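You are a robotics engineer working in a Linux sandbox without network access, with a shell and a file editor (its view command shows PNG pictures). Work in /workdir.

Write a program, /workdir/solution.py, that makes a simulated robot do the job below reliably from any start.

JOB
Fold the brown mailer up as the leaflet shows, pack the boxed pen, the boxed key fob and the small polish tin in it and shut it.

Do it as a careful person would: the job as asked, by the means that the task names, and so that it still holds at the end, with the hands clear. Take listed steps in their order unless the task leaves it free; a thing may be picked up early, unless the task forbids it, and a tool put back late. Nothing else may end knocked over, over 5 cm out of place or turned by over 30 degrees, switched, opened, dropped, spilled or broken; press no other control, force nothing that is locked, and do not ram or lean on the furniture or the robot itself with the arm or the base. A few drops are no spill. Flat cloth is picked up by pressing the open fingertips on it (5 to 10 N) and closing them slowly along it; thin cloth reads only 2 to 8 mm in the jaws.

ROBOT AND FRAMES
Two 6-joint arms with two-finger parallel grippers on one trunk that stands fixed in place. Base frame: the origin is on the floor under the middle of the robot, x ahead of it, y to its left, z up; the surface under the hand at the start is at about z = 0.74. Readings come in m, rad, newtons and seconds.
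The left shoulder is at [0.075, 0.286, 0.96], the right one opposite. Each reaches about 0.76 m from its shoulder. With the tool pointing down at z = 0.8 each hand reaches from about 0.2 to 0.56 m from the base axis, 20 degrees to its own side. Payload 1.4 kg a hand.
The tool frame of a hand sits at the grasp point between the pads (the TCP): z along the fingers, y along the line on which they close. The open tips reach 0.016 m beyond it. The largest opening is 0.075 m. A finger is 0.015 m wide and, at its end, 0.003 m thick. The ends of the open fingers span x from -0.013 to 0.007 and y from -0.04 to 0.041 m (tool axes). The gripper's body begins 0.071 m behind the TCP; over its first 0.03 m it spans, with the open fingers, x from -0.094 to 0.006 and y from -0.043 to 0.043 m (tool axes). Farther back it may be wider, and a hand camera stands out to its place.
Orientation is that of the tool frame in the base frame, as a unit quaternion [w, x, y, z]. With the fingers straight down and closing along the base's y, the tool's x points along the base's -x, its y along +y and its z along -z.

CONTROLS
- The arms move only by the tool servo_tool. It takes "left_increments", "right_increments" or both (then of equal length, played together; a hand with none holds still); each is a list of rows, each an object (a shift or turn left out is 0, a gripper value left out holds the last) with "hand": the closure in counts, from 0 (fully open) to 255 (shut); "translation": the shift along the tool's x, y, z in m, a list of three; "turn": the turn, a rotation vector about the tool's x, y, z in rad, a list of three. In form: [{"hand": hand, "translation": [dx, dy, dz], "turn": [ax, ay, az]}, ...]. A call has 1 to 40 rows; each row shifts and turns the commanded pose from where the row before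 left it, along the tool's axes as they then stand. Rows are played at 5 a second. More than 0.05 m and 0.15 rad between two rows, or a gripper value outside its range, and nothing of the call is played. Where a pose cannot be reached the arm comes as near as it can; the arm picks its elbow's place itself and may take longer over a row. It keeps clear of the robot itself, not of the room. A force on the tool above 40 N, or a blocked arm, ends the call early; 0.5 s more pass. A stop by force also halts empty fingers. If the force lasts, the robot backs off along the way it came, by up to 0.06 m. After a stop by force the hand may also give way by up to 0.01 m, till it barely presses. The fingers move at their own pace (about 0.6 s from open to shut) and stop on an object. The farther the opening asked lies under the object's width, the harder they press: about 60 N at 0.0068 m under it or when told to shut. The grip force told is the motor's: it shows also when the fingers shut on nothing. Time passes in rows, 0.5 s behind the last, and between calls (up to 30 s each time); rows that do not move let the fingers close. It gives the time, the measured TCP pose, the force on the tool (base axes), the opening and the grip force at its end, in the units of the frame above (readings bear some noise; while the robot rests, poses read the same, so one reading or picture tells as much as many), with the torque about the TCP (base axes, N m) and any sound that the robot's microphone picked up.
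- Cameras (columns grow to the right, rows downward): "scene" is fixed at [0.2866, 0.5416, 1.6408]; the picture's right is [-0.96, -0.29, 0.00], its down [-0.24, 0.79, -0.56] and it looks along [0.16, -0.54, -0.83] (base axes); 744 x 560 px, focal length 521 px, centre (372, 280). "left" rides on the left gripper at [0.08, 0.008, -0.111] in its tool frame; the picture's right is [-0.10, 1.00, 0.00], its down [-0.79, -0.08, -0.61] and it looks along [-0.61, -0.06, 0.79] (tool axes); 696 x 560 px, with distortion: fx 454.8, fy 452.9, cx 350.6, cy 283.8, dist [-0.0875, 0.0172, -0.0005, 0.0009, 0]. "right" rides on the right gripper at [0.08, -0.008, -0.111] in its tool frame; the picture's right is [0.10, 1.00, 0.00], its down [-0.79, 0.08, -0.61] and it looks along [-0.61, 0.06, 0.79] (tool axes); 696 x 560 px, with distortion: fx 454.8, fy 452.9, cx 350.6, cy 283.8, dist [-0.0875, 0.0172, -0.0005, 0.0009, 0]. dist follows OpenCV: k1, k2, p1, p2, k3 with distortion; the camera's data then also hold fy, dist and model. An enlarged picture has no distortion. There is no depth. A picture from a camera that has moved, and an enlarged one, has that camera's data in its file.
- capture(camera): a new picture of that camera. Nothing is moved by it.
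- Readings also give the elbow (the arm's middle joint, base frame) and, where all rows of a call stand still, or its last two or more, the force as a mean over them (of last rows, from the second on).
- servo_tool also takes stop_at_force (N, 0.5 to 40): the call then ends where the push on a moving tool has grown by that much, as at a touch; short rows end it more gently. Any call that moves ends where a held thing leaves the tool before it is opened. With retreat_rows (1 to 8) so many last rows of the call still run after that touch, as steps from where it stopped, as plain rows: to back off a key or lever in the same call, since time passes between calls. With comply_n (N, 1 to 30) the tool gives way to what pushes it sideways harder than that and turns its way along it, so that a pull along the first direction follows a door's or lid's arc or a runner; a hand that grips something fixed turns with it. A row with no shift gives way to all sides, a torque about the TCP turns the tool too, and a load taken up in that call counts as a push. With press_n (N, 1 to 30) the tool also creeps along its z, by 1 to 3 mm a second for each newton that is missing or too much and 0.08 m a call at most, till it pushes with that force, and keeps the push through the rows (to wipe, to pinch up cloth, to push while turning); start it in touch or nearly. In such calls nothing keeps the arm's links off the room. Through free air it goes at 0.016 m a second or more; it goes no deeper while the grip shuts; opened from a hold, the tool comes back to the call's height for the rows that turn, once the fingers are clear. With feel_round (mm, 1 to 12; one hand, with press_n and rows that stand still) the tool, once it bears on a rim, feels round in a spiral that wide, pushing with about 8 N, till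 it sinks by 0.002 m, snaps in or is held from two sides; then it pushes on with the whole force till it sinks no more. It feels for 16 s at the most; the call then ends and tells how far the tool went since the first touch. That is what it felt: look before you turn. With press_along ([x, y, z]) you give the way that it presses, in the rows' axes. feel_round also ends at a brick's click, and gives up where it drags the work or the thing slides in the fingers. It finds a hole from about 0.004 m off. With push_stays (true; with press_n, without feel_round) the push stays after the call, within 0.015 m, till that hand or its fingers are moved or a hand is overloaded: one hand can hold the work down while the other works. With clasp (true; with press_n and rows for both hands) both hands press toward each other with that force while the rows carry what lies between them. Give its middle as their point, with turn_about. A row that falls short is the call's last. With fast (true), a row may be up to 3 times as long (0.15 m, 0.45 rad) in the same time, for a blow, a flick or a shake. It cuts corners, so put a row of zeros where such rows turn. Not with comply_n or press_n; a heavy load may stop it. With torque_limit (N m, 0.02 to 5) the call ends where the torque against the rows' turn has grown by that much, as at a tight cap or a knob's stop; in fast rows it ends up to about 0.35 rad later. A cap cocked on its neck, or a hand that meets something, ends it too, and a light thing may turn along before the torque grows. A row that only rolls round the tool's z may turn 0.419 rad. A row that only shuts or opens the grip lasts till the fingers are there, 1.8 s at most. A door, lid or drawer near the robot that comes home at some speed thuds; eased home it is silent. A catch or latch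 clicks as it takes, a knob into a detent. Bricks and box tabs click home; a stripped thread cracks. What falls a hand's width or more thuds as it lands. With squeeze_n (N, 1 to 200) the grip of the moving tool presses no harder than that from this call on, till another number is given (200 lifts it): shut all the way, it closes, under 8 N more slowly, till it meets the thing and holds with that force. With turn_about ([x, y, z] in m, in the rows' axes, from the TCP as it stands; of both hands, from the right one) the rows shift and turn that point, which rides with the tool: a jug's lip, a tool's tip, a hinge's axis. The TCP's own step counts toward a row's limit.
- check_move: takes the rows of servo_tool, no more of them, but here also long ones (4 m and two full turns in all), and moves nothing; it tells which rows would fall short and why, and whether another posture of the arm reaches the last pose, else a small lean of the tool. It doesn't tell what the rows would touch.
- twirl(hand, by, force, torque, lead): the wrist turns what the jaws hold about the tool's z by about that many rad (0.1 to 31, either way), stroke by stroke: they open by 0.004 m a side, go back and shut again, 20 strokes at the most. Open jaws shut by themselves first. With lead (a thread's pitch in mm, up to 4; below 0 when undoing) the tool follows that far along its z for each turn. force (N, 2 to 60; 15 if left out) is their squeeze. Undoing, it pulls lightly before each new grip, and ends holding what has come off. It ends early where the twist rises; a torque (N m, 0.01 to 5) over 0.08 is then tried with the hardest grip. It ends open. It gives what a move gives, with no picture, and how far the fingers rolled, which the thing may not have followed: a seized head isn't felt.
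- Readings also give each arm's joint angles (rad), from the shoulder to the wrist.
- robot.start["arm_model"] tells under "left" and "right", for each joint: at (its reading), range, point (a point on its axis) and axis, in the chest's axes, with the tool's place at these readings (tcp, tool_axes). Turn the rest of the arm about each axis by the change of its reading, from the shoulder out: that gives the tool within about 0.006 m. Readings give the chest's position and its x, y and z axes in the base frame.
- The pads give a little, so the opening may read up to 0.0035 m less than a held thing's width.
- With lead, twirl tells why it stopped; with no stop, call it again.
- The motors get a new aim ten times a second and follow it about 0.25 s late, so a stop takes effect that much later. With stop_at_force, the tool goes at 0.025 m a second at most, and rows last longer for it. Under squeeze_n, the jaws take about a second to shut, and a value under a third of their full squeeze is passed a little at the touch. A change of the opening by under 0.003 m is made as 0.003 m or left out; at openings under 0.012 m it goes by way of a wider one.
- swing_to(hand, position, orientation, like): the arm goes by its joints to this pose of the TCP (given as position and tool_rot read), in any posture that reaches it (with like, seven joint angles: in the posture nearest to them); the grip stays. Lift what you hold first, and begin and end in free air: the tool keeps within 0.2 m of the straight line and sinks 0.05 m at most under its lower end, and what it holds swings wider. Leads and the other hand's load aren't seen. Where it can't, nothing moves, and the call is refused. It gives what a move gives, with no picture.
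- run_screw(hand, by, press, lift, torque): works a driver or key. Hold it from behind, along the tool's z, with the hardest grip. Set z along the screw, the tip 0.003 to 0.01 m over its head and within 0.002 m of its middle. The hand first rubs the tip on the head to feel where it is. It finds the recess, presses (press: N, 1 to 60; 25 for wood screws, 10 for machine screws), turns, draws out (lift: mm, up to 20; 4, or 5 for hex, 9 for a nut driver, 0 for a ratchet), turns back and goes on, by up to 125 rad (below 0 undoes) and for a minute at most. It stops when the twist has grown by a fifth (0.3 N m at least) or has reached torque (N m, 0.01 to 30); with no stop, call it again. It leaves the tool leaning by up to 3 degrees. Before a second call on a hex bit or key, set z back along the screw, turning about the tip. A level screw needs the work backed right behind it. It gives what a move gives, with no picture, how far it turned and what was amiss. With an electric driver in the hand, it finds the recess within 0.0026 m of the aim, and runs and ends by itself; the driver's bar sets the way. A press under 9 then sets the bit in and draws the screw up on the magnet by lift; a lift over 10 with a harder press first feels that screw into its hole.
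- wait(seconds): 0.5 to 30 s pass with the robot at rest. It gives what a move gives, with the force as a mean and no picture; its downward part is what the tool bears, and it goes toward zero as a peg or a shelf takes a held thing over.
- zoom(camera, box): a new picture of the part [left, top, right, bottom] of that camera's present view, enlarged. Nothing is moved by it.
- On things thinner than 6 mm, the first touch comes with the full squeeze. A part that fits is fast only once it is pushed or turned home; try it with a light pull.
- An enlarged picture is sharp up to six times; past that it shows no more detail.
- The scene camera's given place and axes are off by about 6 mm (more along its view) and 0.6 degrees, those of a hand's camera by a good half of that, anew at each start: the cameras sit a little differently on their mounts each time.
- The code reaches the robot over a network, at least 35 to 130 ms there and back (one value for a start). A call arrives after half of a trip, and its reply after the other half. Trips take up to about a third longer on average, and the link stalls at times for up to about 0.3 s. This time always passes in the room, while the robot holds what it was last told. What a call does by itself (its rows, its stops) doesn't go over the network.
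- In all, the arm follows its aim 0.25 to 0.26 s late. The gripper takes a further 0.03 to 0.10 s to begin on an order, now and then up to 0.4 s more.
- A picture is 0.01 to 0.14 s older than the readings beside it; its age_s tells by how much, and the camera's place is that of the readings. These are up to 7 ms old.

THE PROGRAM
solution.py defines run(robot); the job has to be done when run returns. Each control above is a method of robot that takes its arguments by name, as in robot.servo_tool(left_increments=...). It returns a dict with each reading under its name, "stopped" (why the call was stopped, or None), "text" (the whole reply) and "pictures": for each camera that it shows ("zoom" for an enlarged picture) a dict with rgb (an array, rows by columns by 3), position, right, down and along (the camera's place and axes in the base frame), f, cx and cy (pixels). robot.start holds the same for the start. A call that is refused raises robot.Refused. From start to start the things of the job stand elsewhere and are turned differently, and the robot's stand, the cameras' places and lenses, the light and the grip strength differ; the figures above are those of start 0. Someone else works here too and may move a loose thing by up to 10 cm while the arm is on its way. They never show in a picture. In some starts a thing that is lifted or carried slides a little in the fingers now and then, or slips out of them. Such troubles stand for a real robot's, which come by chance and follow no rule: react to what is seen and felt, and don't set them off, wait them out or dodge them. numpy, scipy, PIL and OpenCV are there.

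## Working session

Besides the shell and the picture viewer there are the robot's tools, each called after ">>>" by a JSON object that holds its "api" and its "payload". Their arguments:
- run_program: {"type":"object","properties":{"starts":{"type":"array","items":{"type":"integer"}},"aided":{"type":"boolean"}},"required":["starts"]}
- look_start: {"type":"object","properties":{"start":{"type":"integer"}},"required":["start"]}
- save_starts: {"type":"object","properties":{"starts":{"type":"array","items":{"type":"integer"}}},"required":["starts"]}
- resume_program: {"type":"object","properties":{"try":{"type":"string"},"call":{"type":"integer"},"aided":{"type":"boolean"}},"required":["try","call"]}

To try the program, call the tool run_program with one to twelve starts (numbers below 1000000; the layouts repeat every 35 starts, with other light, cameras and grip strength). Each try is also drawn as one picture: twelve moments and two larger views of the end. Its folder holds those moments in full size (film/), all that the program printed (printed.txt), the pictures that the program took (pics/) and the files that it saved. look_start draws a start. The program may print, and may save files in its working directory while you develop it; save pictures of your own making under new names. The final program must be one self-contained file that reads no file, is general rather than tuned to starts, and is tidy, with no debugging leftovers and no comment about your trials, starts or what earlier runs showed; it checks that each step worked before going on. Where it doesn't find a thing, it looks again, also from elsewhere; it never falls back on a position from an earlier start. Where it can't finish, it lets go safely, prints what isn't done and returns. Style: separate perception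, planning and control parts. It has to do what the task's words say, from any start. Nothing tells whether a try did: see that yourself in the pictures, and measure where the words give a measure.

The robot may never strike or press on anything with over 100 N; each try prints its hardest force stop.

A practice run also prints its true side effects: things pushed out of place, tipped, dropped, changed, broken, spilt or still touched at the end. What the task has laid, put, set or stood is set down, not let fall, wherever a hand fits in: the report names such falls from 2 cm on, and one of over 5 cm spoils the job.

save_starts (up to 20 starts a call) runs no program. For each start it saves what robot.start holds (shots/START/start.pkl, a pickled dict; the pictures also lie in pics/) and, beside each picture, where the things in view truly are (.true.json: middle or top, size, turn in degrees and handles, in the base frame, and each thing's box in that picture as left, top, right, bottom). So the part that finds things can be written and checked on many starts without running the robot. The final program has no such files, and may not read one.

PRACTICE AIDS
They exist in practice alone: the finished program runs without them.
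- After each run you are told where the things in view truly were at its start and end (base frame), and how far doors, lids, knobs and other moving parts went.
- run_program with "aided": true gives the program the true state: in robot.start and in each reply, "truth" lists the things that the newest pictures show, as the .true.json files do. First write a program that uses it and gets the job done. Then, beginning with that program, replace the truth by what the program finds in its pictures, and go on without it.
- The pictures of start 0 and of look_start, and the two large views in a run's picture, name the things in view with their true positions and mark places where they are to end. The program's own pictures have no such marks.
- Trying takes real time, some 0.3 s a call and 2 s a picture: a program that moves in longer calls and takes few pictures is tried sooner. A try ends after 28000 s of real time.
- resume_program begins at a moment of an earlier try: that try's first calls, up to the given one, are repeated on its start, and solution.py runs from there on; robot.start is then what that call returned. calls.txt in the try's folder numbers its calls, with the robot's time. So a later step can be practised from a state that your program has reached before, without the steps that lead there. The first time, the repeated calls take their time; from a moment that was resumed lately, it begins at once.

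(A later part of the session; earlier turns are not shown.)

```bash
cd /workdir; cat src/job.py | head -520
```

```text
from ctl import *
# ======================================================================================================================
# Control: finding out where things are
# ======================================================================================================================


def fit_chain(chain, mount, sightings):
    """Set the joint offsets and base pose that best explain where the camera was; returns each sighting's misfit."""
    spread = np.repeat([0.015, 0.05, 0.012, 0.008], 3)
    joints, cameras, weights = map(np.array, zip(*sightings))

    def misfit(values):
        chain.offset = values[:6] * spread[:6]
        chain.base = shift(chain.points[0]) @ twist(values[6:] * spread[6:]) @ shift(-chain.points[0])
        errors = inv(cameras) @ chain.tool(joints) @ mount
        errors = np.c_[errors[:, :3, 3], rotvec(errors[:, :3, :3])]
        return np.r_[values, (weights @ errors[..., None]).ravel()]

    values = least_squares(misfit, np.zeros(12), loss='soft_l1', f_scale=2, max_nfev=30).x
    return np.linalg.norm(misfit(values)[12:].reshape(-1, 6), axis=1)


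def fit_arm(chain, mount, views, postures, place):
    """Fit an arm's chain to views of the flat blank at that place; returns whether that succeeded."""
    for _ in range(3):
        sightings = []
        for view, joints in zip(views, postures):
            view.pose = chain.tool(joints) @ mount
            if (information := fit_camera(view, place, (0.012, 0.08))) is not None:
                spread = np.linalg.inv(information + np.eye(6)) + np.diag(np.repeat([0.0007, 0.002], 3) ** 2)
                sightings.append((joints, view.pose, np.linalg.cholesky(np.linalg.inv(spread)).T))
        fitting = sum(fit_chain(chain, mount, sightings) < 7) if sightings else 0
        print('  CAL', len(sightings), fitting, chain.offset / DEG)
        if len(sightings) == len(views) <= fitting + 1:
            break
    return fitting > 3


class Watcher:
    """Takes pictures from good places and keeps the world up to date with them."""
    errors = {'scene': (0.0004, 0.0006), 'left': (0.002, 0.006), 'right': (0.002, 0.006)}

    def __init__(self, robot):
        self.world = World()
        self.body = Body(robot, self.world)
        self.arms, self.scene = self.body.arms, View(robot.start['pictures']['scene'])
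        self.tints, self.scene_fix, self.seen = {}, np.eye(4), dict(FLAT)

    def park(self, hand):
        self.body.travel(hand, PARKED[hand])

    def picture(self, camera, points=None):
        """A view with the best known pose of its camera; the scene's is enlarged to show the points."""
        if camera == 'scene' and points is not None:
            view = self.body.zoom(camera, self.scene.box_round(apply(inv(self.scene_fix), points)))
        else:
            view = self.body.look(camera)
        view.pose = self.scene_fix @ view.pose if camera == 'scene' else self.arms[camera].camera
        view.arms = [arm_spheres(arm.chain, arm.joints, arm.width) for arm in self.arms.values()]
        return view.prepare(self.tints[camera]) if camera in self.tints else view

    def go_to_lookouts(self, targets, elsewhere=False, steepest=60):
        """Take both hands to where their cameras see the points given for each."""
        eyes, others, tools = [self.scene.pose[:3, 3]], None, {}
        for hand in HANDS:
            arm = self.arms[hand]
            shunned = [arm.camera[:3, 3]] * elsewhere
            tools[hand] = plan_lookout(arm, self.world, targets[hand], steepest, eyes, shunned, others)
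            eyes.append((tools[hand] @ arm.mount)[:3, 3])
            others = arm_spheres(arm.chain, arm.chain.solve(tools[hand])[0], OPEN)
        left = self.arms['left']
        free = apart(arm_spheres(left.chain, left.chain.solve(tools['left'])[0], OPEN), self.arms['right'].spheres()) > 0.04
        for hand in HANDS if free else HANDS[::-1]:
            with suppress(Trouble):
                self.body.travel(hand, tools[hand], OPEN)

    def rim(self):
        return apply(self.world.place, rim_of(self.world.folds, 0.07))

    def locate_blank(self):
        """Find the flat blank, and with it the scene camera's true pose over the table."""
        world, view = self.world, self.scene
        for attempt in range(4):
            world.place = find_blank(view)
            world.things['leaflet'] = backdrop(world)
            self.go_to_lookouts(dict.fromkeys(HANDS, self.rim()), attempt > 0)
            if attempt % 2:
                for hand in HANDS:
                    self.park(hand)
            view = self.picture('scene')
            place = find_blank(view)
            self.tints['scene'] = np.median(view.tints(place), 0)
            near = self.picture('scene', outline_of(world.but(place)))
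            told = near.pose
            if fit_camera(near, place, (0.008, 0.012)) is not None:
                world.place = told @ inv(near.pose) @ place
                world.place = on_table(*world.place[:2, 3], heading(world.place))
                self.scene_fix = world.place @ inv(place) @ near.pose @ inv(told)
                world.things['leaflet'], world.table_edge = backdrop(world), outline_of(world)[:, 0].min()
                return
        raise Trouble('could not find the flat mailer')

    def calibrate(self, hand):
        """Find out how the arm differs from its model by looking at the flat blank from several postures."""
        arm, place, views, postures = self.arms[hand], self.world.place, [], []
        if hand == HANDS[0]:
            self.park(OTHER[hand])
        for tool in plan_sightings(hand, self.world, arm.mount, self.arms[OTHER[hand]].spheres()):
            with suppress(Trouble):
                self.body.travel(hand, tool, OPEN)
                views.append(self.picture(hand))
                postures.append(arm.joints)
                self.record('calibrate', hand)
        if len(views) < 4:
            return False
        arm.mount = find_mount(views, hand)
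        self.tints[hand] = np.median(np.concatenate([view.tints(place) for view in views]), 0)
        fitted = fit_arm(arm.chain, arm.mount, [view.prepare(self.tints[hand]) for view in views], postures, place)
        arm.goal = arm.tool
        self.park(hand)
        return fitted

    def begin(self):
        """Find everything and calibrate the arms; again if the blank was moved meanwhile."""
        self.locate_blank()
        for _ in range(3):
            before = self.world.place
            fitted = all([self.calibrate(hand) for hand in HANDS])
            self.observe(['scene'])
            if fitted and displacement(before, self.world.place) < 0.004:
                self.world.folds = dict(FLAT)
                return self.find_items()
        raise Trouble('could not calibrate the arms')

    def observe(self, cameras=('scene',) + HANDS):
        """Measure where the mailer is and how far each crease is folded."""
        world = self.world
        guesses = [state_of(world)] + [state_of(world.but(folds=self.seen))] * (world.folds != self.seen)
        for attempt in range(3):
            self.go_to_lookouts(dict.fromkeys(HANDS, self.rim()), attempt > 0)
            views = [self.picture(camera, None if attempt else self.rim()) for camera in cameras]
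            fit = Fit(views, [self.errors[camera] for camera in cameras], guesses, world.fixed())
            state = fit.solve()
            self.record('look', *cameras, fit=fit, state=state)
            if fit.share > 0.78 - 0.08 * attempt and fit.found > 50 * len(views):
                world.things, world.place = world.moved(frames_of(state)[0]).things, frames_of(state)[0]
                world.folds.update(zip(HINGES, state[4:]))
                for side in HANDS:
                    outer, top, inner = (world.folds[name] for name in carried(f'{side} outer wall'))
                    if outer > 84 and top + inner > 150:
                        world.lock(side)
                self.seen = dict(world.folds)
                return
        raise Trouble('could not make out the mailer in the pictures')

    def find_items(self):
        """Find the items, wherever they lie, and their board."""
        world, missing = self.world, list(ITEMS)
        box, board = world.place[:2, 3], world.things['board'].frame[:2, 3] if 'board' in world.things else (0.38, -0.12)
        for attempt, spots in enumerate([(box, board), (box, board), ((0.45, 0.42), box), ((0.3, 0.2), (0.5, -0.05))]):
            self.go_to_lookouts({hand: cells_round(spot, (0.07, 0.11), 0.05).reshape(-1, 3) for hand, spot in zip(HANDS, spots)},
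                                attempt == 1, 30)
            views = [self.picture(camera) for camera in ('scene',) + HANDS]
            self.record('items', 'scene', *HANDS)
            for name in missing[:]:
                if (frame := find_thing(views, world, name)) is not None:
                    world.things[name] = slab_of(name, frame)
                    missing.remove(name)
                self.note('FOUND %s %.2f' % (name, world.last_score))
            if not missing and 'board' not in world.things:
                board = np.mean([world.things[name].frame[:2, 3] for name in ITEMS], 0)
                if (frame := find_thing(views, world, 'board', board, (0.2, 0.2))) is not None:
                    world.things['board'] = slab_of('board', frame)
            if not missing and 'board' in world.things:
                return
        raise Trouble(f'could not find the {" and the ".join(missing or ["board"])}')

    def confirm(self, hand):
        """Make sure that the mailer was not moved while the arm was on its way."""
        state, cameras = state_of(self.world), ('scene', hand)
        views = [self.picture(camera, self.rim()) for camera in cameras]
        fit = Fit(views, [self.errors[camera] for camera in cameras], [state], self.world.fixed())
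        found = fit.refine(state, (12, 7, 4, 3), np.r_[5, 5, 2, 2, np.full(len(HINGES), 3)])
        self.record('confirm', *cameras, fit=fit, state=found)
        if fit.share < 0.6 or displacement(self.world.place, frames_of(found)[0]) > 0.007:
            raise Trouble('the mailer is not where it was')

    def spot_item(self, hand, name):
        """Look at an item from close by; returns the motion from where it was thought to be."""
        before = self.world.things[name].frame
        views = [self.picture(camera, cells_round(before[:2, 3], (0.16, 0.16), 0.15).reshape(-1, 3)) for camera in ('scene', hand)]
        frame = find_thing(views, self.world, name, before[:2, 3], (0.2, 0.2))
        self.record('item', 'scene', hand)
        if frame is None:
            raise Trouble(f'the {name} is not where it was')
        if frame[:3, 0] @ before[:3, 0] < 0:
            frame = frame @ pose(rot(Z, np.pi))
        self.world.things[name] = slab_of(name, frame)
        self.note('spotted %s %.2f %s' % (name, self.world.last_score, np.array(gap(frame, before)) * [1e3, 57]))
        if np.any(np.greater(gap(frame, before), (0.015, 0.2))):
            raise Trouble(f'the {name} has moved')
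        return frame @ inv(before)


# ======================================================================================================================
# Control: the moves
# ======================================================================================================================

class Worker(Watcher):
    """Carries out planned moves."""

    def approach(self, move, tool, width=None):
        """Go to the start of a move, after parking the other arm if it is in the way."""
        other = OTHER[move.hand]
        if apart(move.swept(), self.arms[other].spheres()).min() < 0.015:
            self.park(other)
        self.body.travel(move.hand, tool, move.width if width is None else width)

    def hold(self, holder, force=HOLDING):
        """Take hold of the mailer; that sets it level if it was tipped."""
        place = holder.worlds[0].place
        raised = max(apply(self.world.place, holder.spot)[2] - apply(place, holder.spot)[2], 0)
        self.approach(holder, shift(Z * raised + holder.aside) @ holder.clear(place))
        self.confirm(holder.hand)
        (self.clamp if isinstance(holder, Clamp) else self.press)(holder, place, force, raised)
        self.world.place = place

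    def press(self, press, place, force, raised):
        """Press the mailer on the table, where it may be raised so far."""
        body, hand = self.body, press.hand
        body.go(hand, press.at(place, raised + 0.006))
        body.settle(hand, 0.003, 1)
        body.go(hand, press.at(place, -0.001), step=0.003)
        body.bear(hand, -Z * force)

    def clamp(self, clamp, place, force, raised):
        body, hand, aside = self.body, clamp.hand, clamp.aside
        body.settle(hand, 0.003, 1)
        body.go(hand, shift(aside) @ clamp.at(place, 0.02 + raised), shift(aside) @ clamp.at(place))
        body.settle(hand, 0.002, 1)
        body.follow(hand, shift(np.linspace(aside, 0, 9)) @ clamp.at(place), width=np.linspace(clamp.width, 0.013, 9))
        body.pinch(hand, 5)
        body.pinch(hand, clamp.squeeze)
        self.note('clamped %.4f' % self.arms[hand].width, clamp)
        if not 0.0012 < self.arms[hand].width < 0.016:
            raise Trouble(f'the {hand} fingers did not get round the wall')
        body.bear(hand, -Z * force / 2)

    def let_go(self, holder):
        body, hand, place = self.body, holder.hand, self.world.place
        body.bear(hand, np.zeros(3))
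        if isinstance(holder, Clamp):
            body.grip(hand, holder.width, squeeze_n=200)
        body.go(hand, holder.at(place, 0.02 if isinstance(holder, Clamp) else 0.009), holder.clear(place))

    def drag(self, goal, *holders):
        """Slide the mailer over the table, pulling harder as long as the fingers trail."""
        start, paths, pulls, ways = levelled(self.world).place, {}, {}, {}
        for holder in holders:
            self.hold(holder, 6)
            arm = self.arms[holder.hand]
            paths[arm] = [holder.at(place, -0.001) for place in places_between(start, goal, int(displacement(start, goal) / 0.007) + 4)]
            ways[arm] = unit(paths[arm][-1][:3, 3] - paths[arm][0][:3, 3])
            pulls[arm] = arm.load - 0.4 * arm.load[2] * ways[arm]
        for _ in range(4):
            self.body.send({arm.hand: arm.aims(path, [pulls[arm]] * len(path)) for arm, path in paths.items()})
            lags = {arm: max(-arm.error() @ way, 0) for arm, way in ways.items()}
            for holder in holders:
                self.note('dragged', holder)
            if max(lags.values()) < 0.004:
                break
            for arm, way in ways.items():
                paths[arm], pulls[arm] = [arm.goal] * 2, pulls[arm] + way * min(0.5 * lags[arm] / arm.give(way), 1.2)
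        self.world.things, self.world.place = self.world.moved(goal).things, goal
        for holder in holders:
            self.let_go(holder)

    def engage(self, move):
        """Bring the finger from its clear pose to the panel."""
        body, hand = self.body, move.hand
        near, there = move.at(move.world, 0.015), move.at(move.world)
        if move.on_table:
            body.go(hand, shift(Z * 0.005) @ near)
            body.settle(hand)
            body.go(hand, shift(-Z * 0.002) @ near, step=0.003)
            body.bear(hand, -2 * Z)
            body.go(hand, shift(-Z * 0.002) @ there, step=0.003, force=-2 * Z)
            body.bear(hand, 7 * move.inward(move.start) - 2 * Z)
            body.bear(hand, move.push(move.start) - Z)
        else:
            body.go(hand, near)
            body.settle(hand, 0.002, 2)
            body.go(hand, there, step=0.004)
            body.bear(hand, move.push(move.start))
        self.note('in', move)

    def sweep(self, move):
        """Follow the panel's arc in stages; returns the angle at which the finger stopped."""
        arm, angles, trim = self.arms[move.hand], [move.start], np.zeros(3)
        pace, stage_rows = (0.012, 16) if move.on_table else (0.008, 6)
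        while (left := abs(move.end - angles[-1])) > 1e-6:
            angles.append(angles[-1] + move.way * min(pace / np.linalg.norm(move.lever(angles[-1])) / DEG, 6, left))
        for stage in np.array_split(angles[1:], len(angles) // stage_rows + 1):
            self.body.follow(move.hand, [shift(trim) @ move.at(move.loaded(angle)) for angle in stage],
                             [move.push(angle) for angle in stage])
            error, ahead = arm.error() + trim, move.ahead(stage[-1])
            self.note('stage %.0f' % stage[-1], move, trim)
            if isinstance(move, Hook) and error @ move.inward(stage[-1]) > 0.012 or np.linalg.norm(error) > 0.028:
                return stage[-1]
            missing = -(error @ ahead) / arm.give(ahead)
            move.stiffer = np.clip(move.stiffer + 0.7 * missing / move.resistance(stage[-1]), move.softest, 2.2)
            if isinstance(move, Push):
                trim = np.clip(trim - 0.7 * (error - ahead * (error @ ahead)), -0.008, 0.008)
        if move.end > 100:
            self.body.settle(move.hand, 0.003, 2)
            self.note('settled', move, trim)
        return move.end

    def withdraw(self, move, peak):
        """Let the panel spring back, and take the finger away."""
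        shares, rest = np.linspace(0, 1, 9)[1:], move.relaxed(peak)
        self.body.follow(move.hand, [move.at(move.relaxed(peak, share)) for share in shares],
                         [move.push(peak) * (1 - share) ** 2 for share in shares])
        self.body.go(move.hand, move.at(rest, 0.016), move.clear(rest))
        self.world.folds = rest.folds
        self.note('off', move)

    def start(self, move, holder):
        self.hold(holder)
        self.body.travel(move.hand, move.clear(move.world), move.width)

    def fold(self, move, holder):
        self.start(move, holder)
        self.engage(move)
        self.withdraw(move, self.sweep(move))
        self.let_go(holder)

    def prop(self, rock, prop, holder):
        """Give the front wall a first bend, so that a finger can get behind it."""
        body, hand, level = self.body, prop.hand, rock.world.place
        self.approach(rock, rock.clear(rock.world))
        self.confirm(rock.hand)
        self.engage(rock)
        self.sweep(rock)
        self.world.place, self.world.folds = prop.lifted.place, prop.lifted.folds
        body.travel(hand, prop.clear(prop.world), prop.width)
        for off in (0.015, 0):
            body.go(hand, prop.at(prop.world, off), step=0.006)
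            body.settle(hand, 0.002, 2)
        self.note('under', prop)
        self.withdraw(rock, rock.end)
        self.world.place = rocked(rock.world, 8).place
        body.travel(holder.hand, shift(Z * 0.015) @ holder.clear(level), holder.width)
        self.press(holder, level, HOLDING, 0.015)
        self.world.place = level
        body.bear(hand, prop.push(prop.start))
        self.withdraw(prop, self.sweep(prop))
        self.let_go(holder)

    def roll(self, move, holder):
        """Roll an inner wall over the ears and pinch the double wall."""
        body, hand, arm = self.body, move.hand, self.arms[move.hand]
        self.start(move, holder)
        self.engage(move)
        if self.sweep(move) != move.end:
            raise Trouble(f'the {hand} inner wall is stuck')
        body.go(hand, move.astride(0.004), step=0.005)
        body.grip(hand, 0.032)
        body.settle(hand, 0.002)
        self.world.folds = move.finished().folds
        for _ in range(24):
            body.pinch(hand, 60, 12)
            self.note('pinch %.4f' % arm.width, move)
            if arm.width < 0.01:
                break
        else:
            raise Trouble(f'the {hand} inner wall does not go down')
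        self.lock(move)
        body.grip(hand, 0.05, squeeze_n=200)
        body.go(hand, shift(Z * 0.075) @ move.astride())
        self.let_go(holder)

    def lock(self, move):
        """Press the double wall down and pinch it by turns, until its tabs have found their slots and click."""
        body, hand, arm = self.body, move.hand, self.arms[move.hand]
        clicks, arm.contact, outward = body.clicks, HEEL, 3 * SIGN[hand] * self.world.place[:3, 1]
        ramp = [partial(body.bear, hand, outward + move.thrust * force) for force in LOCKING]
        pinch, loosen = partial(body.pinch, hand, 50), partial(body.grip, hand, 0.013)
        body.go(hand, move.astride(-0.002), step=0.003, force=outward)
        for action in 5 * [ramp[0], loosen, *ramp[1:], *ramp[-1:] * 2, pinch, loosen, ramp[0], pinch, *ramp[1:], loosen]:
            with suppress(Trouble):
                action()
            self.note('%s %.4f' % (action.func.__name__, arm.width), move)
            if body.clicks > clicks:
                self.world.lock(hand)
                break
        body.bear(hand, np.zeros(3))
        arm.contact = Z * TIP

    def fold_wing(self, move, holder):
        body, hand = self.body, move.hand
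        self.start(move, holder)
        self.engage(move)
        reached = self.sweep(move)
        if reached == move.end:
            path, widths = move.squeezing()
            body.follow(hand, path, width=widths)
            body.pinch(hand, 20)
            self.note('squeezed %.4f' % self.arms[hand].width, move)
            body.follow(hand, path[::-1], width=widths[::-1], squeeze_n=200)
        self.withdraw(move, reached)
        self.let_go(holder)

    def fold_flap(self, move, holder):
        body, hand, rest = self.body, move.hand, move.relaxed(move.end)
        self.start(move, holder)
        body.settle(hand, 0.003, 1)
        body.go(hand, move.at(move.world))
        body.pinch(hand, 25)
        self.note('grasp %.4f' % self.arms[hand].width, move)
        angles = np.linspace(move.start, move.end, 24)
        body.follow(hand, [move.at(move.loaded(angle)) for angle in angles], [move.push(angle) for angle in angles])
        self.note('bent', move)
        body.follow(hand, [move.at(move.relaxed(move.end, share)) for share in np.linspace(0, 1, 9)[1:]])
        body.grip(hand, move.width, squeeze_n=200)
        body.go(hand, move.clear(rest))
        self.world.folds = rest.folds
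        self.let_go(holder)

    def take(self, move):
        body, hand = self.body, move.hand
        self.approach(move, move.above())
        body.settle(hand, 0.002, 2)
        move.tools = self.spot_item(hand, move.name) @ move.tools
        body.go(hand, move.above(0.012))
        body.settle(hand, 0.002, 2)
        body.go(hand, move.tools, step=0.004)
        body.settle(hand, 0.002, 1)
        body.pinch(hand, 10, 9)
        self.note('grasp %.4f' % self.arms[hand].width, move)
        if abs(self.arms[hand].width - ITEMS[move.name][0]) > 0.007:
            raise Trouble(f'the fingers missed the {move.name}')
        self.body.cargo = move
        del self.world.things[move.name]
        body.go(hand, move.above(), shift(Z * 0.03) @ move.above())

    def put(self, move):
        body, hand = self.body, move.hand
        if apart(move.swept(), self.arms[OTHER[hand]].spheres()).min() < 0.015:
            self.park(OTHER[hand])
        body.travel(hand, move.at(0.095), cargo=move.cargo())
        self.confirm(hand)
        for height in (0.06, 0.02, 0):
            body.go(hand, move.at(height), step=0.006)
            body.settle(hand, 0.002, 2)
            self.note('down %.4f' % self.arms[hand].width, move)
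        body.grip(hand, move.width, squeeze_n=200)
        self.body.cargo, put = None, inv(self.world.place) @ move.put
        self.world.things[move.name] = slab_of(move.name, self.world.place @ pose(rot(Z, heading(put)), [*put[:2, 3], CARD]))
        body.go(hand, move.at(0.03), move.at(0.095))

    def pack(self, take, put):
        self.take(take)
        self.put(put)

    def lead(self, move, first, last):
        """Take lid and flap from one state to the next."""
        states = np.linspace(first, last, 7)[1:]
        tools, widths = zip(*(move.at(*state) for state in states))
        forces = np.outer(np.interp(states[:, 1], (60, 115), (0, 1)), 1.5 * self.world.place[:3, 0] - 3 * Z) - Z
        self.body.follow(move.hand, list(tools), forces, widths)
        self.body.settle(move.hand, 0.003, 2 if last[1] > 90 else 1)
        self.world.folds = move.state(*last[:2]).folds
        self.note('stage %.4f %s' % (self.arms[move.hand].width, last[:2]), move)

    def shut(self, move):
        body, hand, states = self.body, move.hand, move.states()
        self.approach(move, move.clear(), OPEN)
        self.confirm(hand)
        body.settle(hand, 0.003, 1)
        body.go(hand, move.at(*states[0])[0])
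        for first, last in zip(states, states[1:]):
            self.lead(move, first, last)
        for angle in (73, 87):
            body.go(hand, move.pressing(angle, move.rear), step=0.002, force=-7 * Z, width=OPEN)
            self.note('down', move)
        body.bear(hand, np.zeros(3))
        body.go(hand, shift(Z * 0.025) @ move.pressing(78, move.rear), shift(Z * 0.025) @ move.pressing(78, 0.04))
        body.go(hand, move.pressing(90, 0.04), step=0.004)
        for force in (6, 12):
            body.bear(hand, -force * Z)
            self.note('press', move)
        body.bear(hand, np.zeros(3))
        body.go(hand, shift(Z * 0.03) @ move.pressing(90, 0.04), move.away())
        self.world.folds = move.state(90, 90).folds

    def break_off(self):
        """After trouble, take the loads off, put back what is carried, and draw both hands out."""
        self.world.place = levelled(self.world).place
        for hand, arm in sorted(self.arms.items(), key=lambda each: -each[1].load[2]):
            with suppress(Trouble):
                self.body.bear(hand, np.zeros(3))
                arm.contact = Z * TIP
                arm.relax()
                if self.body.cargo and self.body.cargo.hand == hand:
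                    self.body.travel(hand, self.body.cargo.above())
                    self.body.go(hand, self.body.cargo.tools, step=0.005)
                if self.world.clearance(arm.spheres()) < 0.015 or self.body.cargo:
                    width = min(arm.width + 0.025, OPEN) if arm.width > 0.0015 else 0
                    self.body.grip(hand, width, squeeze_n=200)
                    self.body.go(hand, shift(Z * 0.06) @ arm.goal @ shift(-Z * 0.03))
        self.body.cargo = None


# ======================================================================================================================
# The job
# ======================================================================================================================

class Step:
    """A goal with its test, its planner, its action, and the x, y and yaw of the mailer at which the arms reach best.
```

```bash
cd /workdir; sed -n 520,620p src/job.py; cat src/ctl.py
```

```text
    """A goal with its test, its planner, its action, and the x, y and yaw of the mailer at which the arms reach best.

    Its needs are steps that are seen to before each try. A step that is not vital is given up without complaint."""

    def __init__(self, goal, done, plan, act, favourite=(0.41, 0.17, 8), tries=4, good=0.3, needs=(), vital=True):
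        self.goal, self.done, self.plan, self.act, self.favourite = goal, done, plan, act, favourite
        self.tries, self.good, self.needs, self.vital = tries, good, needs, vital


def folded(least, *names):
    return lambda world: sum(world.folds[name] for name in names) >= least


class Job(Worker):
    def wall_step(self, wall, least, peak, **options):
        plan = plan_back_wall if wall == 'back wall' else plan_front_wall
        return Step(f'fold up the {wall}', folded(least, wall), partial(plan, peak=peak), self.fold, **options)

    def upright(self, wall, least):
        return self.wall_step(wall, least, 91, tries=2, vital=False)

    def steps(self):
        """The steps of the leaflet, with the packing before the last."""
        back, front, sides = 'back wall', 'front wall', HANDS[::-1]
        yield self.wall_step(back, 25, 90, favourite=(0.375, 0.18, 25), tries=10)
        yield self.wall_step(back, 67, 154)
        yield Step('lift the front wall', folded(6, front), plan_rocking, self.prop, (0.42, 0.17, 15), 5, good=0.25,
                   needs=[self.upright(back, 61)])
        yield self.wall_step(front, 36, 90, tries=6)
        yield self.wall_step(front, 70, 150, tries=3, vital=False)
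        for side in sides:
            for wall in (back, front):
                ear = f'{side} {wall.split()[0]} ear'
                yield Step(f'fold in the {ear}', folded(66, ear), partial(plan_ear, ear, peak=154), self.fold,
                           needs=[self.upright(wall, 61)])
        for side in sides:
            yield Step(f'fold up the {side} wall', folded(42, *carried(f'{side} outer wall')), partial(plan_side_wall, side),
                       self.fold, (0.42, 0.17, 0), 8, needs=[self.upright(back, 61), self.upright(front, 61)])
        reclining = Step('bend the lid back', lambda world: world.folds['lid'] < 3, plan_reclining, self.fold, tries=2, vital=False)
        for side, needs in zip(sides, ([self.upright(front, 68), self.upright(back, 75)], [reclining])):
            yield Step(f'roll the {side} inner wall over', lambda world, side=side: side in world.locked, partial(plan_roll, side), self.roll,
                       (0.435, 0.17, 3), good=0.5, needs=needs)
        for side, yaw in zip(sides, (0, 18)):
            yield Step(f'fold the {side} lid wing', folded(82, f'{side} lid wing'), partial(plan_wing, side), self.fold_wing,
                       (0.405, 0.17, yaw))
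        yield Step('fold the tuck flap', folded(45, 'tuck flap'), plan_flap, self.fold_flap, (0.4, 0.17, 15))
        for name in ITEMS:
            yield Step(f'pack the {name}', lambda world, name=name: name in world.packed(), partial(plan_packing, name),
                       self.pack, (0.37, 0.14, 5), 6, good=0.15)
        yield Step('shut the lid', folded(86, 'lid'), plan_shutting, self.shut, (0.38, 0.16, 10), good=0.5)

    def better_place(self, step, world, score):
        """A place at which the step goes better than with that score, and the holds for sliding the mailer there."""
        found = None
        for count, place in enumerate(islice(places_near(world, step.favourite), 40)):
            if found and (score >= step.good or count > 10):
                break
            there = step.plan(world.moved(place))[0]
            self.note('  place %s %.2f' % (np.r_[place[:2, 3] * 100, heading(place) / DEG], there))
            if there > score + 0.1 and (holders := plan_drag(world, place)[1:]):
                score, found = there, (place, *holders)
        return found

    def achieve(self, step):
        """Work towards a goal until the pictures show that it is met."""
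        tries, drags, mishaps = 0, 0, []
        while not step.done(self.world):
            if tries == step.tries or len(mishaps) > 6:
                if step.vital:
                    raise Trouble(f'could not {step.goal}' + ''.join(f'; {mishap}' for mishap in mishaps[-1:]))
                return
            for need in step.needs:
                self.achieve(need)
            world = levelled(self.world)
            world.attempt = tries + len(mishaps)
            score, *moves = step.plan(world)
            self.tell(step.goal, score, *moves)
            wanting = score < step.good and drags < 2 * step.vital or not moves and drags < 5
            drag = self.better_place(step, world, score) if wanting else None
            try:
                if drag:
                    drags += 1
                    self.tell('drag', 0, *drag[1:])
                    self.drag(*drag)
                elif moves:
                    tries += 1
                    step.act(*moves)
                else:
                    tries += 1
                    raise Trouble('the arms find no way')
            except Trouble as mishap:
                self.note('TROUBLE %s' % mishap)
                mishaps.append(mishap)
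                self.break_off()
            self.observe()
            if step.act == self.pack:
                self.find_items()
from moves import *
from see import *
# ======================================================================================================================
# Control of the arms
# ======================================================================================================================

LINK_MASSES = ((1, 0.9, 0.08, 1.09), (2, 0.8, 0.2, 1.27), (3, 0.47, 0.38, 1.3), (4, 0.4, 0.42, 1.284),
               (5, 0.7, 0.48, 1.28))
PLAY = np.array([0.15, 0.11, 0.05, 0.04, 0.13, 0.14]) * DEG
DROOP = np.array([0, 0.003, 0.003, 0, 0, 0])


class Arm:
    """Turns true tool poses into commands for soft joints with friction, and readings into true tool poses."""
    contact = Z * TIP

    def __init__(self, hand, chain, reply):
        self.hand, self.chain, self.nominal = hand, chain, Chain(hand)
        self.mount, self.load, self.opening = camera_mount(hand), np.zeros(3), OPEN
        self.lead, self.slack = np.zeros(6), np.zeros(6)
        self.motors = np.delete(reply[f'{hand}_joint angles'], 2)
        self.read(reply)
        self.command, self.goal = self.reading, self.tool

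    def read(self, reply):
        w, x, y, z = reply[f'{self.hand}_tool_rot']
        self.reading = pose(Rotation.from_quat([x, y, z, w]).as_matrix(), reply[f'{self.hand}_position'])
        self.width = reply[f'{self.hand}_width']
        motors = np.delete(reply[f'{self.hand}_joint angles'], 2)
        tool, weights = self.nominal.tool(motors), np.repeat([4, 0.8], 3)
        error = np.r_[self.reading[:3, 3] - tool[:3, 3], rotvec(self.reading[:3, :3] @ tool[:3, :3].T)]
        jacobian = self.nominal.jacobian(motors) * weights[:, None]
        motors = motors + np.linalg.solve(jacobian.T @ jacobian + np.eye(6), jacobian.T @ (error * weights))
        moved = motors - self.motors
        self.slack = np.clip(self.slack + np.where(np.abs(moved) > 0.0015, moved / PLAY, 0), -1, 1)
        self.motors = motors

    def relax(self):
        """Take the present pose for the goal, with no load."""
        self.load, self.lead = np.zeros(3), np.zeros(6)
        self.goal = self.tool

    def weight(self, joints):
        """Torque of the arm's own weight on each joint."""
        links, (points, directions) = self.nominal.links(joints), self.nominal.joint_lines(joints)
        torque = np.zeros(6)
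        for k, mass, x, z in LINK_MASSES:
            levers = apply(links[k], [x, 0.3 * self.chain.sign, z]) - points[:k + 1]
            torque[:k + 1] -= 9.81 * mass * np.cross(directions[:k + 1], levers)[:, 2]
        return torque

    def friction(self, joints):
        """How far each joint's aim has to lead it before it moves."""
        return np.array([7, 2.3 * abs(self.weight(joints)[1]), 19, 14, 15, 15]) * 1e-3

    def effort(self, force, joints=None):
        return self.chain.effort(self.motors if joints is None else joints, force, self.contact)

    @property
    def joints(self):
        return self.motors + FLEX * (self.weight(self.motors) - self.effort(self.load)) - PLAY * self.slack

    @property
    def tool(self):
        return self.chain.tool(self.joints)

    @property
    def camera(self):
        return self.tool @ self.mount

    def error(self):
        """How far the fingertips are from their goal."""
        return apply(self.tool, Z * TIP) - apply(self.goal, Z * TIP)

    def spheres(self):
        return arm_spheres(self.chain, self.chain.solve(self.goal)[0], self.opening)

    def aims(self, path, forces):
        """Aims for the motors that take the tool along the path while it pushes with the forces."""
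        aims, previous = [], self.chain.solve(self.goal)[0]
        for joints, force in zip(self.chain.solve(np.array(path))[0], forces):
            self.lead, previous = np.clip(self.lead + (joints - previous) / 0.002, -1, 1), joints
            aims.append(joints + self.lead * (self.friction(joints) + PLAY) - FLEX * self.weight(joints) - DROOP
                        + self.effort(force, joints) * (1 / GAINS + FLEX))
        self.goal, self.load = path[-1], np.array(forces[-1], float)
        return aims

    def felt(self):
        """The force with which the fingertips push, from how far the moving joints trail their aims."""
        friction = self.friction(self.motors)
        trailing = self.nominal.solve(self.command)[0] + DROOP - self.motors - self.slack * friction
        yielding = self.effort(np.eye(3)) / GAINS[:, None]
        return np.linalg.lstsq(yielding / friction[:, None], trailing / friction, rcond=None)[0]

    def give(self, direction):
        """How far the fingertips yield along the direction for each newton."""
        return self.effort(direction) ** 2 @ (1 / GAINS + FLEX)

    def nudge(self):
        """An aim that takes each joint the rest of its way to the goal."""
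        aim, friction = self.nominal.solve(self.command)[0], self.friction(self.motors)
        error = self.chain.solve(self.goal)[0] - self.joints
        way, off = np.sign(error), np.abs(error) > np.repeat([0.0015, 0.004], 3)
        still = self.motors + self.effort(self.load) / GAINS
        self.lead = np.where(off, way, self.lead)
        return np.where(off, still + way * np.maximum((aim - still) * way, 0.85 * friction) + 0.8 * error, aim)


class Body:
    """Both arms and the cameras."""
    cargo = None

    def __init__(self, robot, world):
        self.robot, self.world = robot, world
        self.arms = {hand: Arm(hand, world.chains[hand], robot.start) for hand in HANDS}
        self.clicks = 0

    def call(self, name, **arguments):
        try:
            return getattr(self.robot, name)(**arguments)
        except self.robot.Refused as refusal:
            raise Trouble(f'{name} was refused: {refusal}') from refusal

    def drive(self, name, **arguments):
        reply = self.call(name, **arguments)
        for arm in self.arms.values():
            arm.read(reply)
        self.clicks += str(reply.get('heard', '')).count('click')
        return reply

    def send(self, aims, widths=(), again=4, **options):
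        """Play lists of motor aims and of openings, all equally long, by hand."""
        widths, steps = dict(widths), {hand: [] for hand in aims}
        previous = {hand: self.arms[hand].nominal.solve(self.arms[hand].command)[0] for hand in aims}
        for k in range(len(next(iter(aims.values())))):
            aim = {hand: np.clip(aims[hand][k], LOWEST + 0.005, HIGHEST - 0.005) for hand in aims}
            for parts in range(1, 40):
                tools = {hand: self.arms[hand].nominal.tool(np.linspace(previous[hand], aim[hand], parts + 1))
                         for hand in aims}
                if all(np.all(np.less(gap(*pair), (0.048, 0.145))) for way in tools.values() for pair in zip(way, way[1:])):
                    break
            for hand in aims:
                steps[hand] += [(tool, widths[hand][k] if hand in widths else None) for tool in tools[hand][1:]]
            previous = aim
        for first in range(0, len(next(iter(steps.values()))), 40):
            rows = {f'{hand}_increments': [self.row(self.arms[hand], *step) for step in steps[hand][first:first + 40]]
                    for hand in aims}
            reply = self.drive('servo_tool', **rows, **options)
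            short = [f'{key}: {value}' for key, value in reply.items() if 'out of reach' in key]
            if reply['stopped'] or short:
                self.resume(reply['stopped'], short, HANDS if reply['stopped'] else aims, widths, again)

    def resume(self, stopped, short, hands, gripping, again):
        """Make up for a call that fell short, or that took a yielding wall for a lost load."""
        arms = [self.arms[hand] for hand in hands]
        wanted = {arm.hand: [arm.nominal.solve(arm.command)[0]] for arm in arms}
        if stopped:
            slight = 'held thing' in stopped and not self.cargo and all(gap(arm.goal, arm.tool)[0] < 0.07 for arm in arms)
        else:
            slight = all(gap(arm.command, arm.reading)[0] < 0.05 for arm in arms)
        for hand in hands:
            self.regain(hand)
        if again and slight:
            return self.send(wanted, {hand: [self.arms[hand].opening] for hand in gripping}, again - 1 if stopped else 0)
        for arm in arms:
            arm.relax()
        raise Trouble(stopped or short[0])

    @staticmethod
    def row(arm, tool, width):
        step, arm.command = untwist(inv(arm.command) @ tool), tool
        row = {'translation': step[:3].tolist(), 'turn': step[3:].tolist()}
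        if width is not None:
            row['hand'], arm.opening = int(round(255 * (1 - width / OPEN))), width
        return row

    def regain(self, hand):
        """After a call that ended early or fell short, make the commanded pose a known one again."""
        arm = self.arms[hand]
        arm.command = arm.reading
        x, y, z, w = Rotation.from_matrix(arm.command[:3, :3]).as_quat()
        with suppress(Trouble):
            self.drive('swing_to', hand=hand, position=arm.command[:3, 3].tolist(), orientation=[w, x, y, z])

    def follow(self, hand, path, force=(0, 0, 0), width=None, **options):
        """Move through the poses, one a row; force and width are one value or one for each pose."""
        aims = self.arms[hand].aims(path, np.broadcast_to(force, (len(path), 3)))
        self.send({hand: aims}, {} if width is None else {hand: np.broadcast_to(width, len(path))}, **options)

    def go(self, hand, *tools, step=0.01, **options):
        self.follow(hand, line(self.arms[hand].goal, tools, step), **options)

    def bear(self, hand, force):
        """Change the tool's push gradually."""
        arm = self.arms[hand]
        self.follow(hand, [arm.goal] * 3, np.linspace(arm.load, force, 4)[1:])

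    def grip(self, hand, width, **options):
        arm = self.arms[hand]
        self.follow(hand, [arm.goal] * 4, arm.load, width, **options)

    def pinch(self, hand, squeeze, rows=6):
        """Shut the fingers with that force."""
        arm = self.arms[hand]
        self.follow(hand, [arm.goal] * rows, arm.load, 0, squeeze_n=squeeze)
        arm.opening = arm.width

    def settle(self, hand, tolerance=0.0015, tries=3):
        arm = self.arms[hand]
        for _ in range(tries):
            if np.linalg.norm(arm.error()) > tolerance:
                self.send({hand: [arm.nudge()]})

    def travel(self, hand, tool, width=None, cargo=()):
        """Go to a pose through free air."""
        arm, others = self.arms[hand], self.arms[OTHER[hand]].spheres()
        start, goal = arm.chain.solve(np.array([arm.goal, tool]))[0]
        legs = route(self.world, hand, start, goal, max(width or 0, arm.opening), others, cargo)
        joints = np.concatenate([np.r_[leg[:-2:2], leg[-2:]] for leg in legs])
        self.follow(hand, list(arm.chain.tool(joints)), width=width)
        if gap(arm.tool, tool)[0] > 0.04:
            self.regain(hand)
            arm.relax()
            raise Trouble(f'the {hand} hand did not arrive')

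    def look(self, camera):
        return View(self.call('capture', camera=camera)['pictures'][camera])

    def zoom(self, camera, box):
        return View(self.call('zoom', camera=camera, box=[int(edge) for edge in box])['pictures']['zoom'])
```

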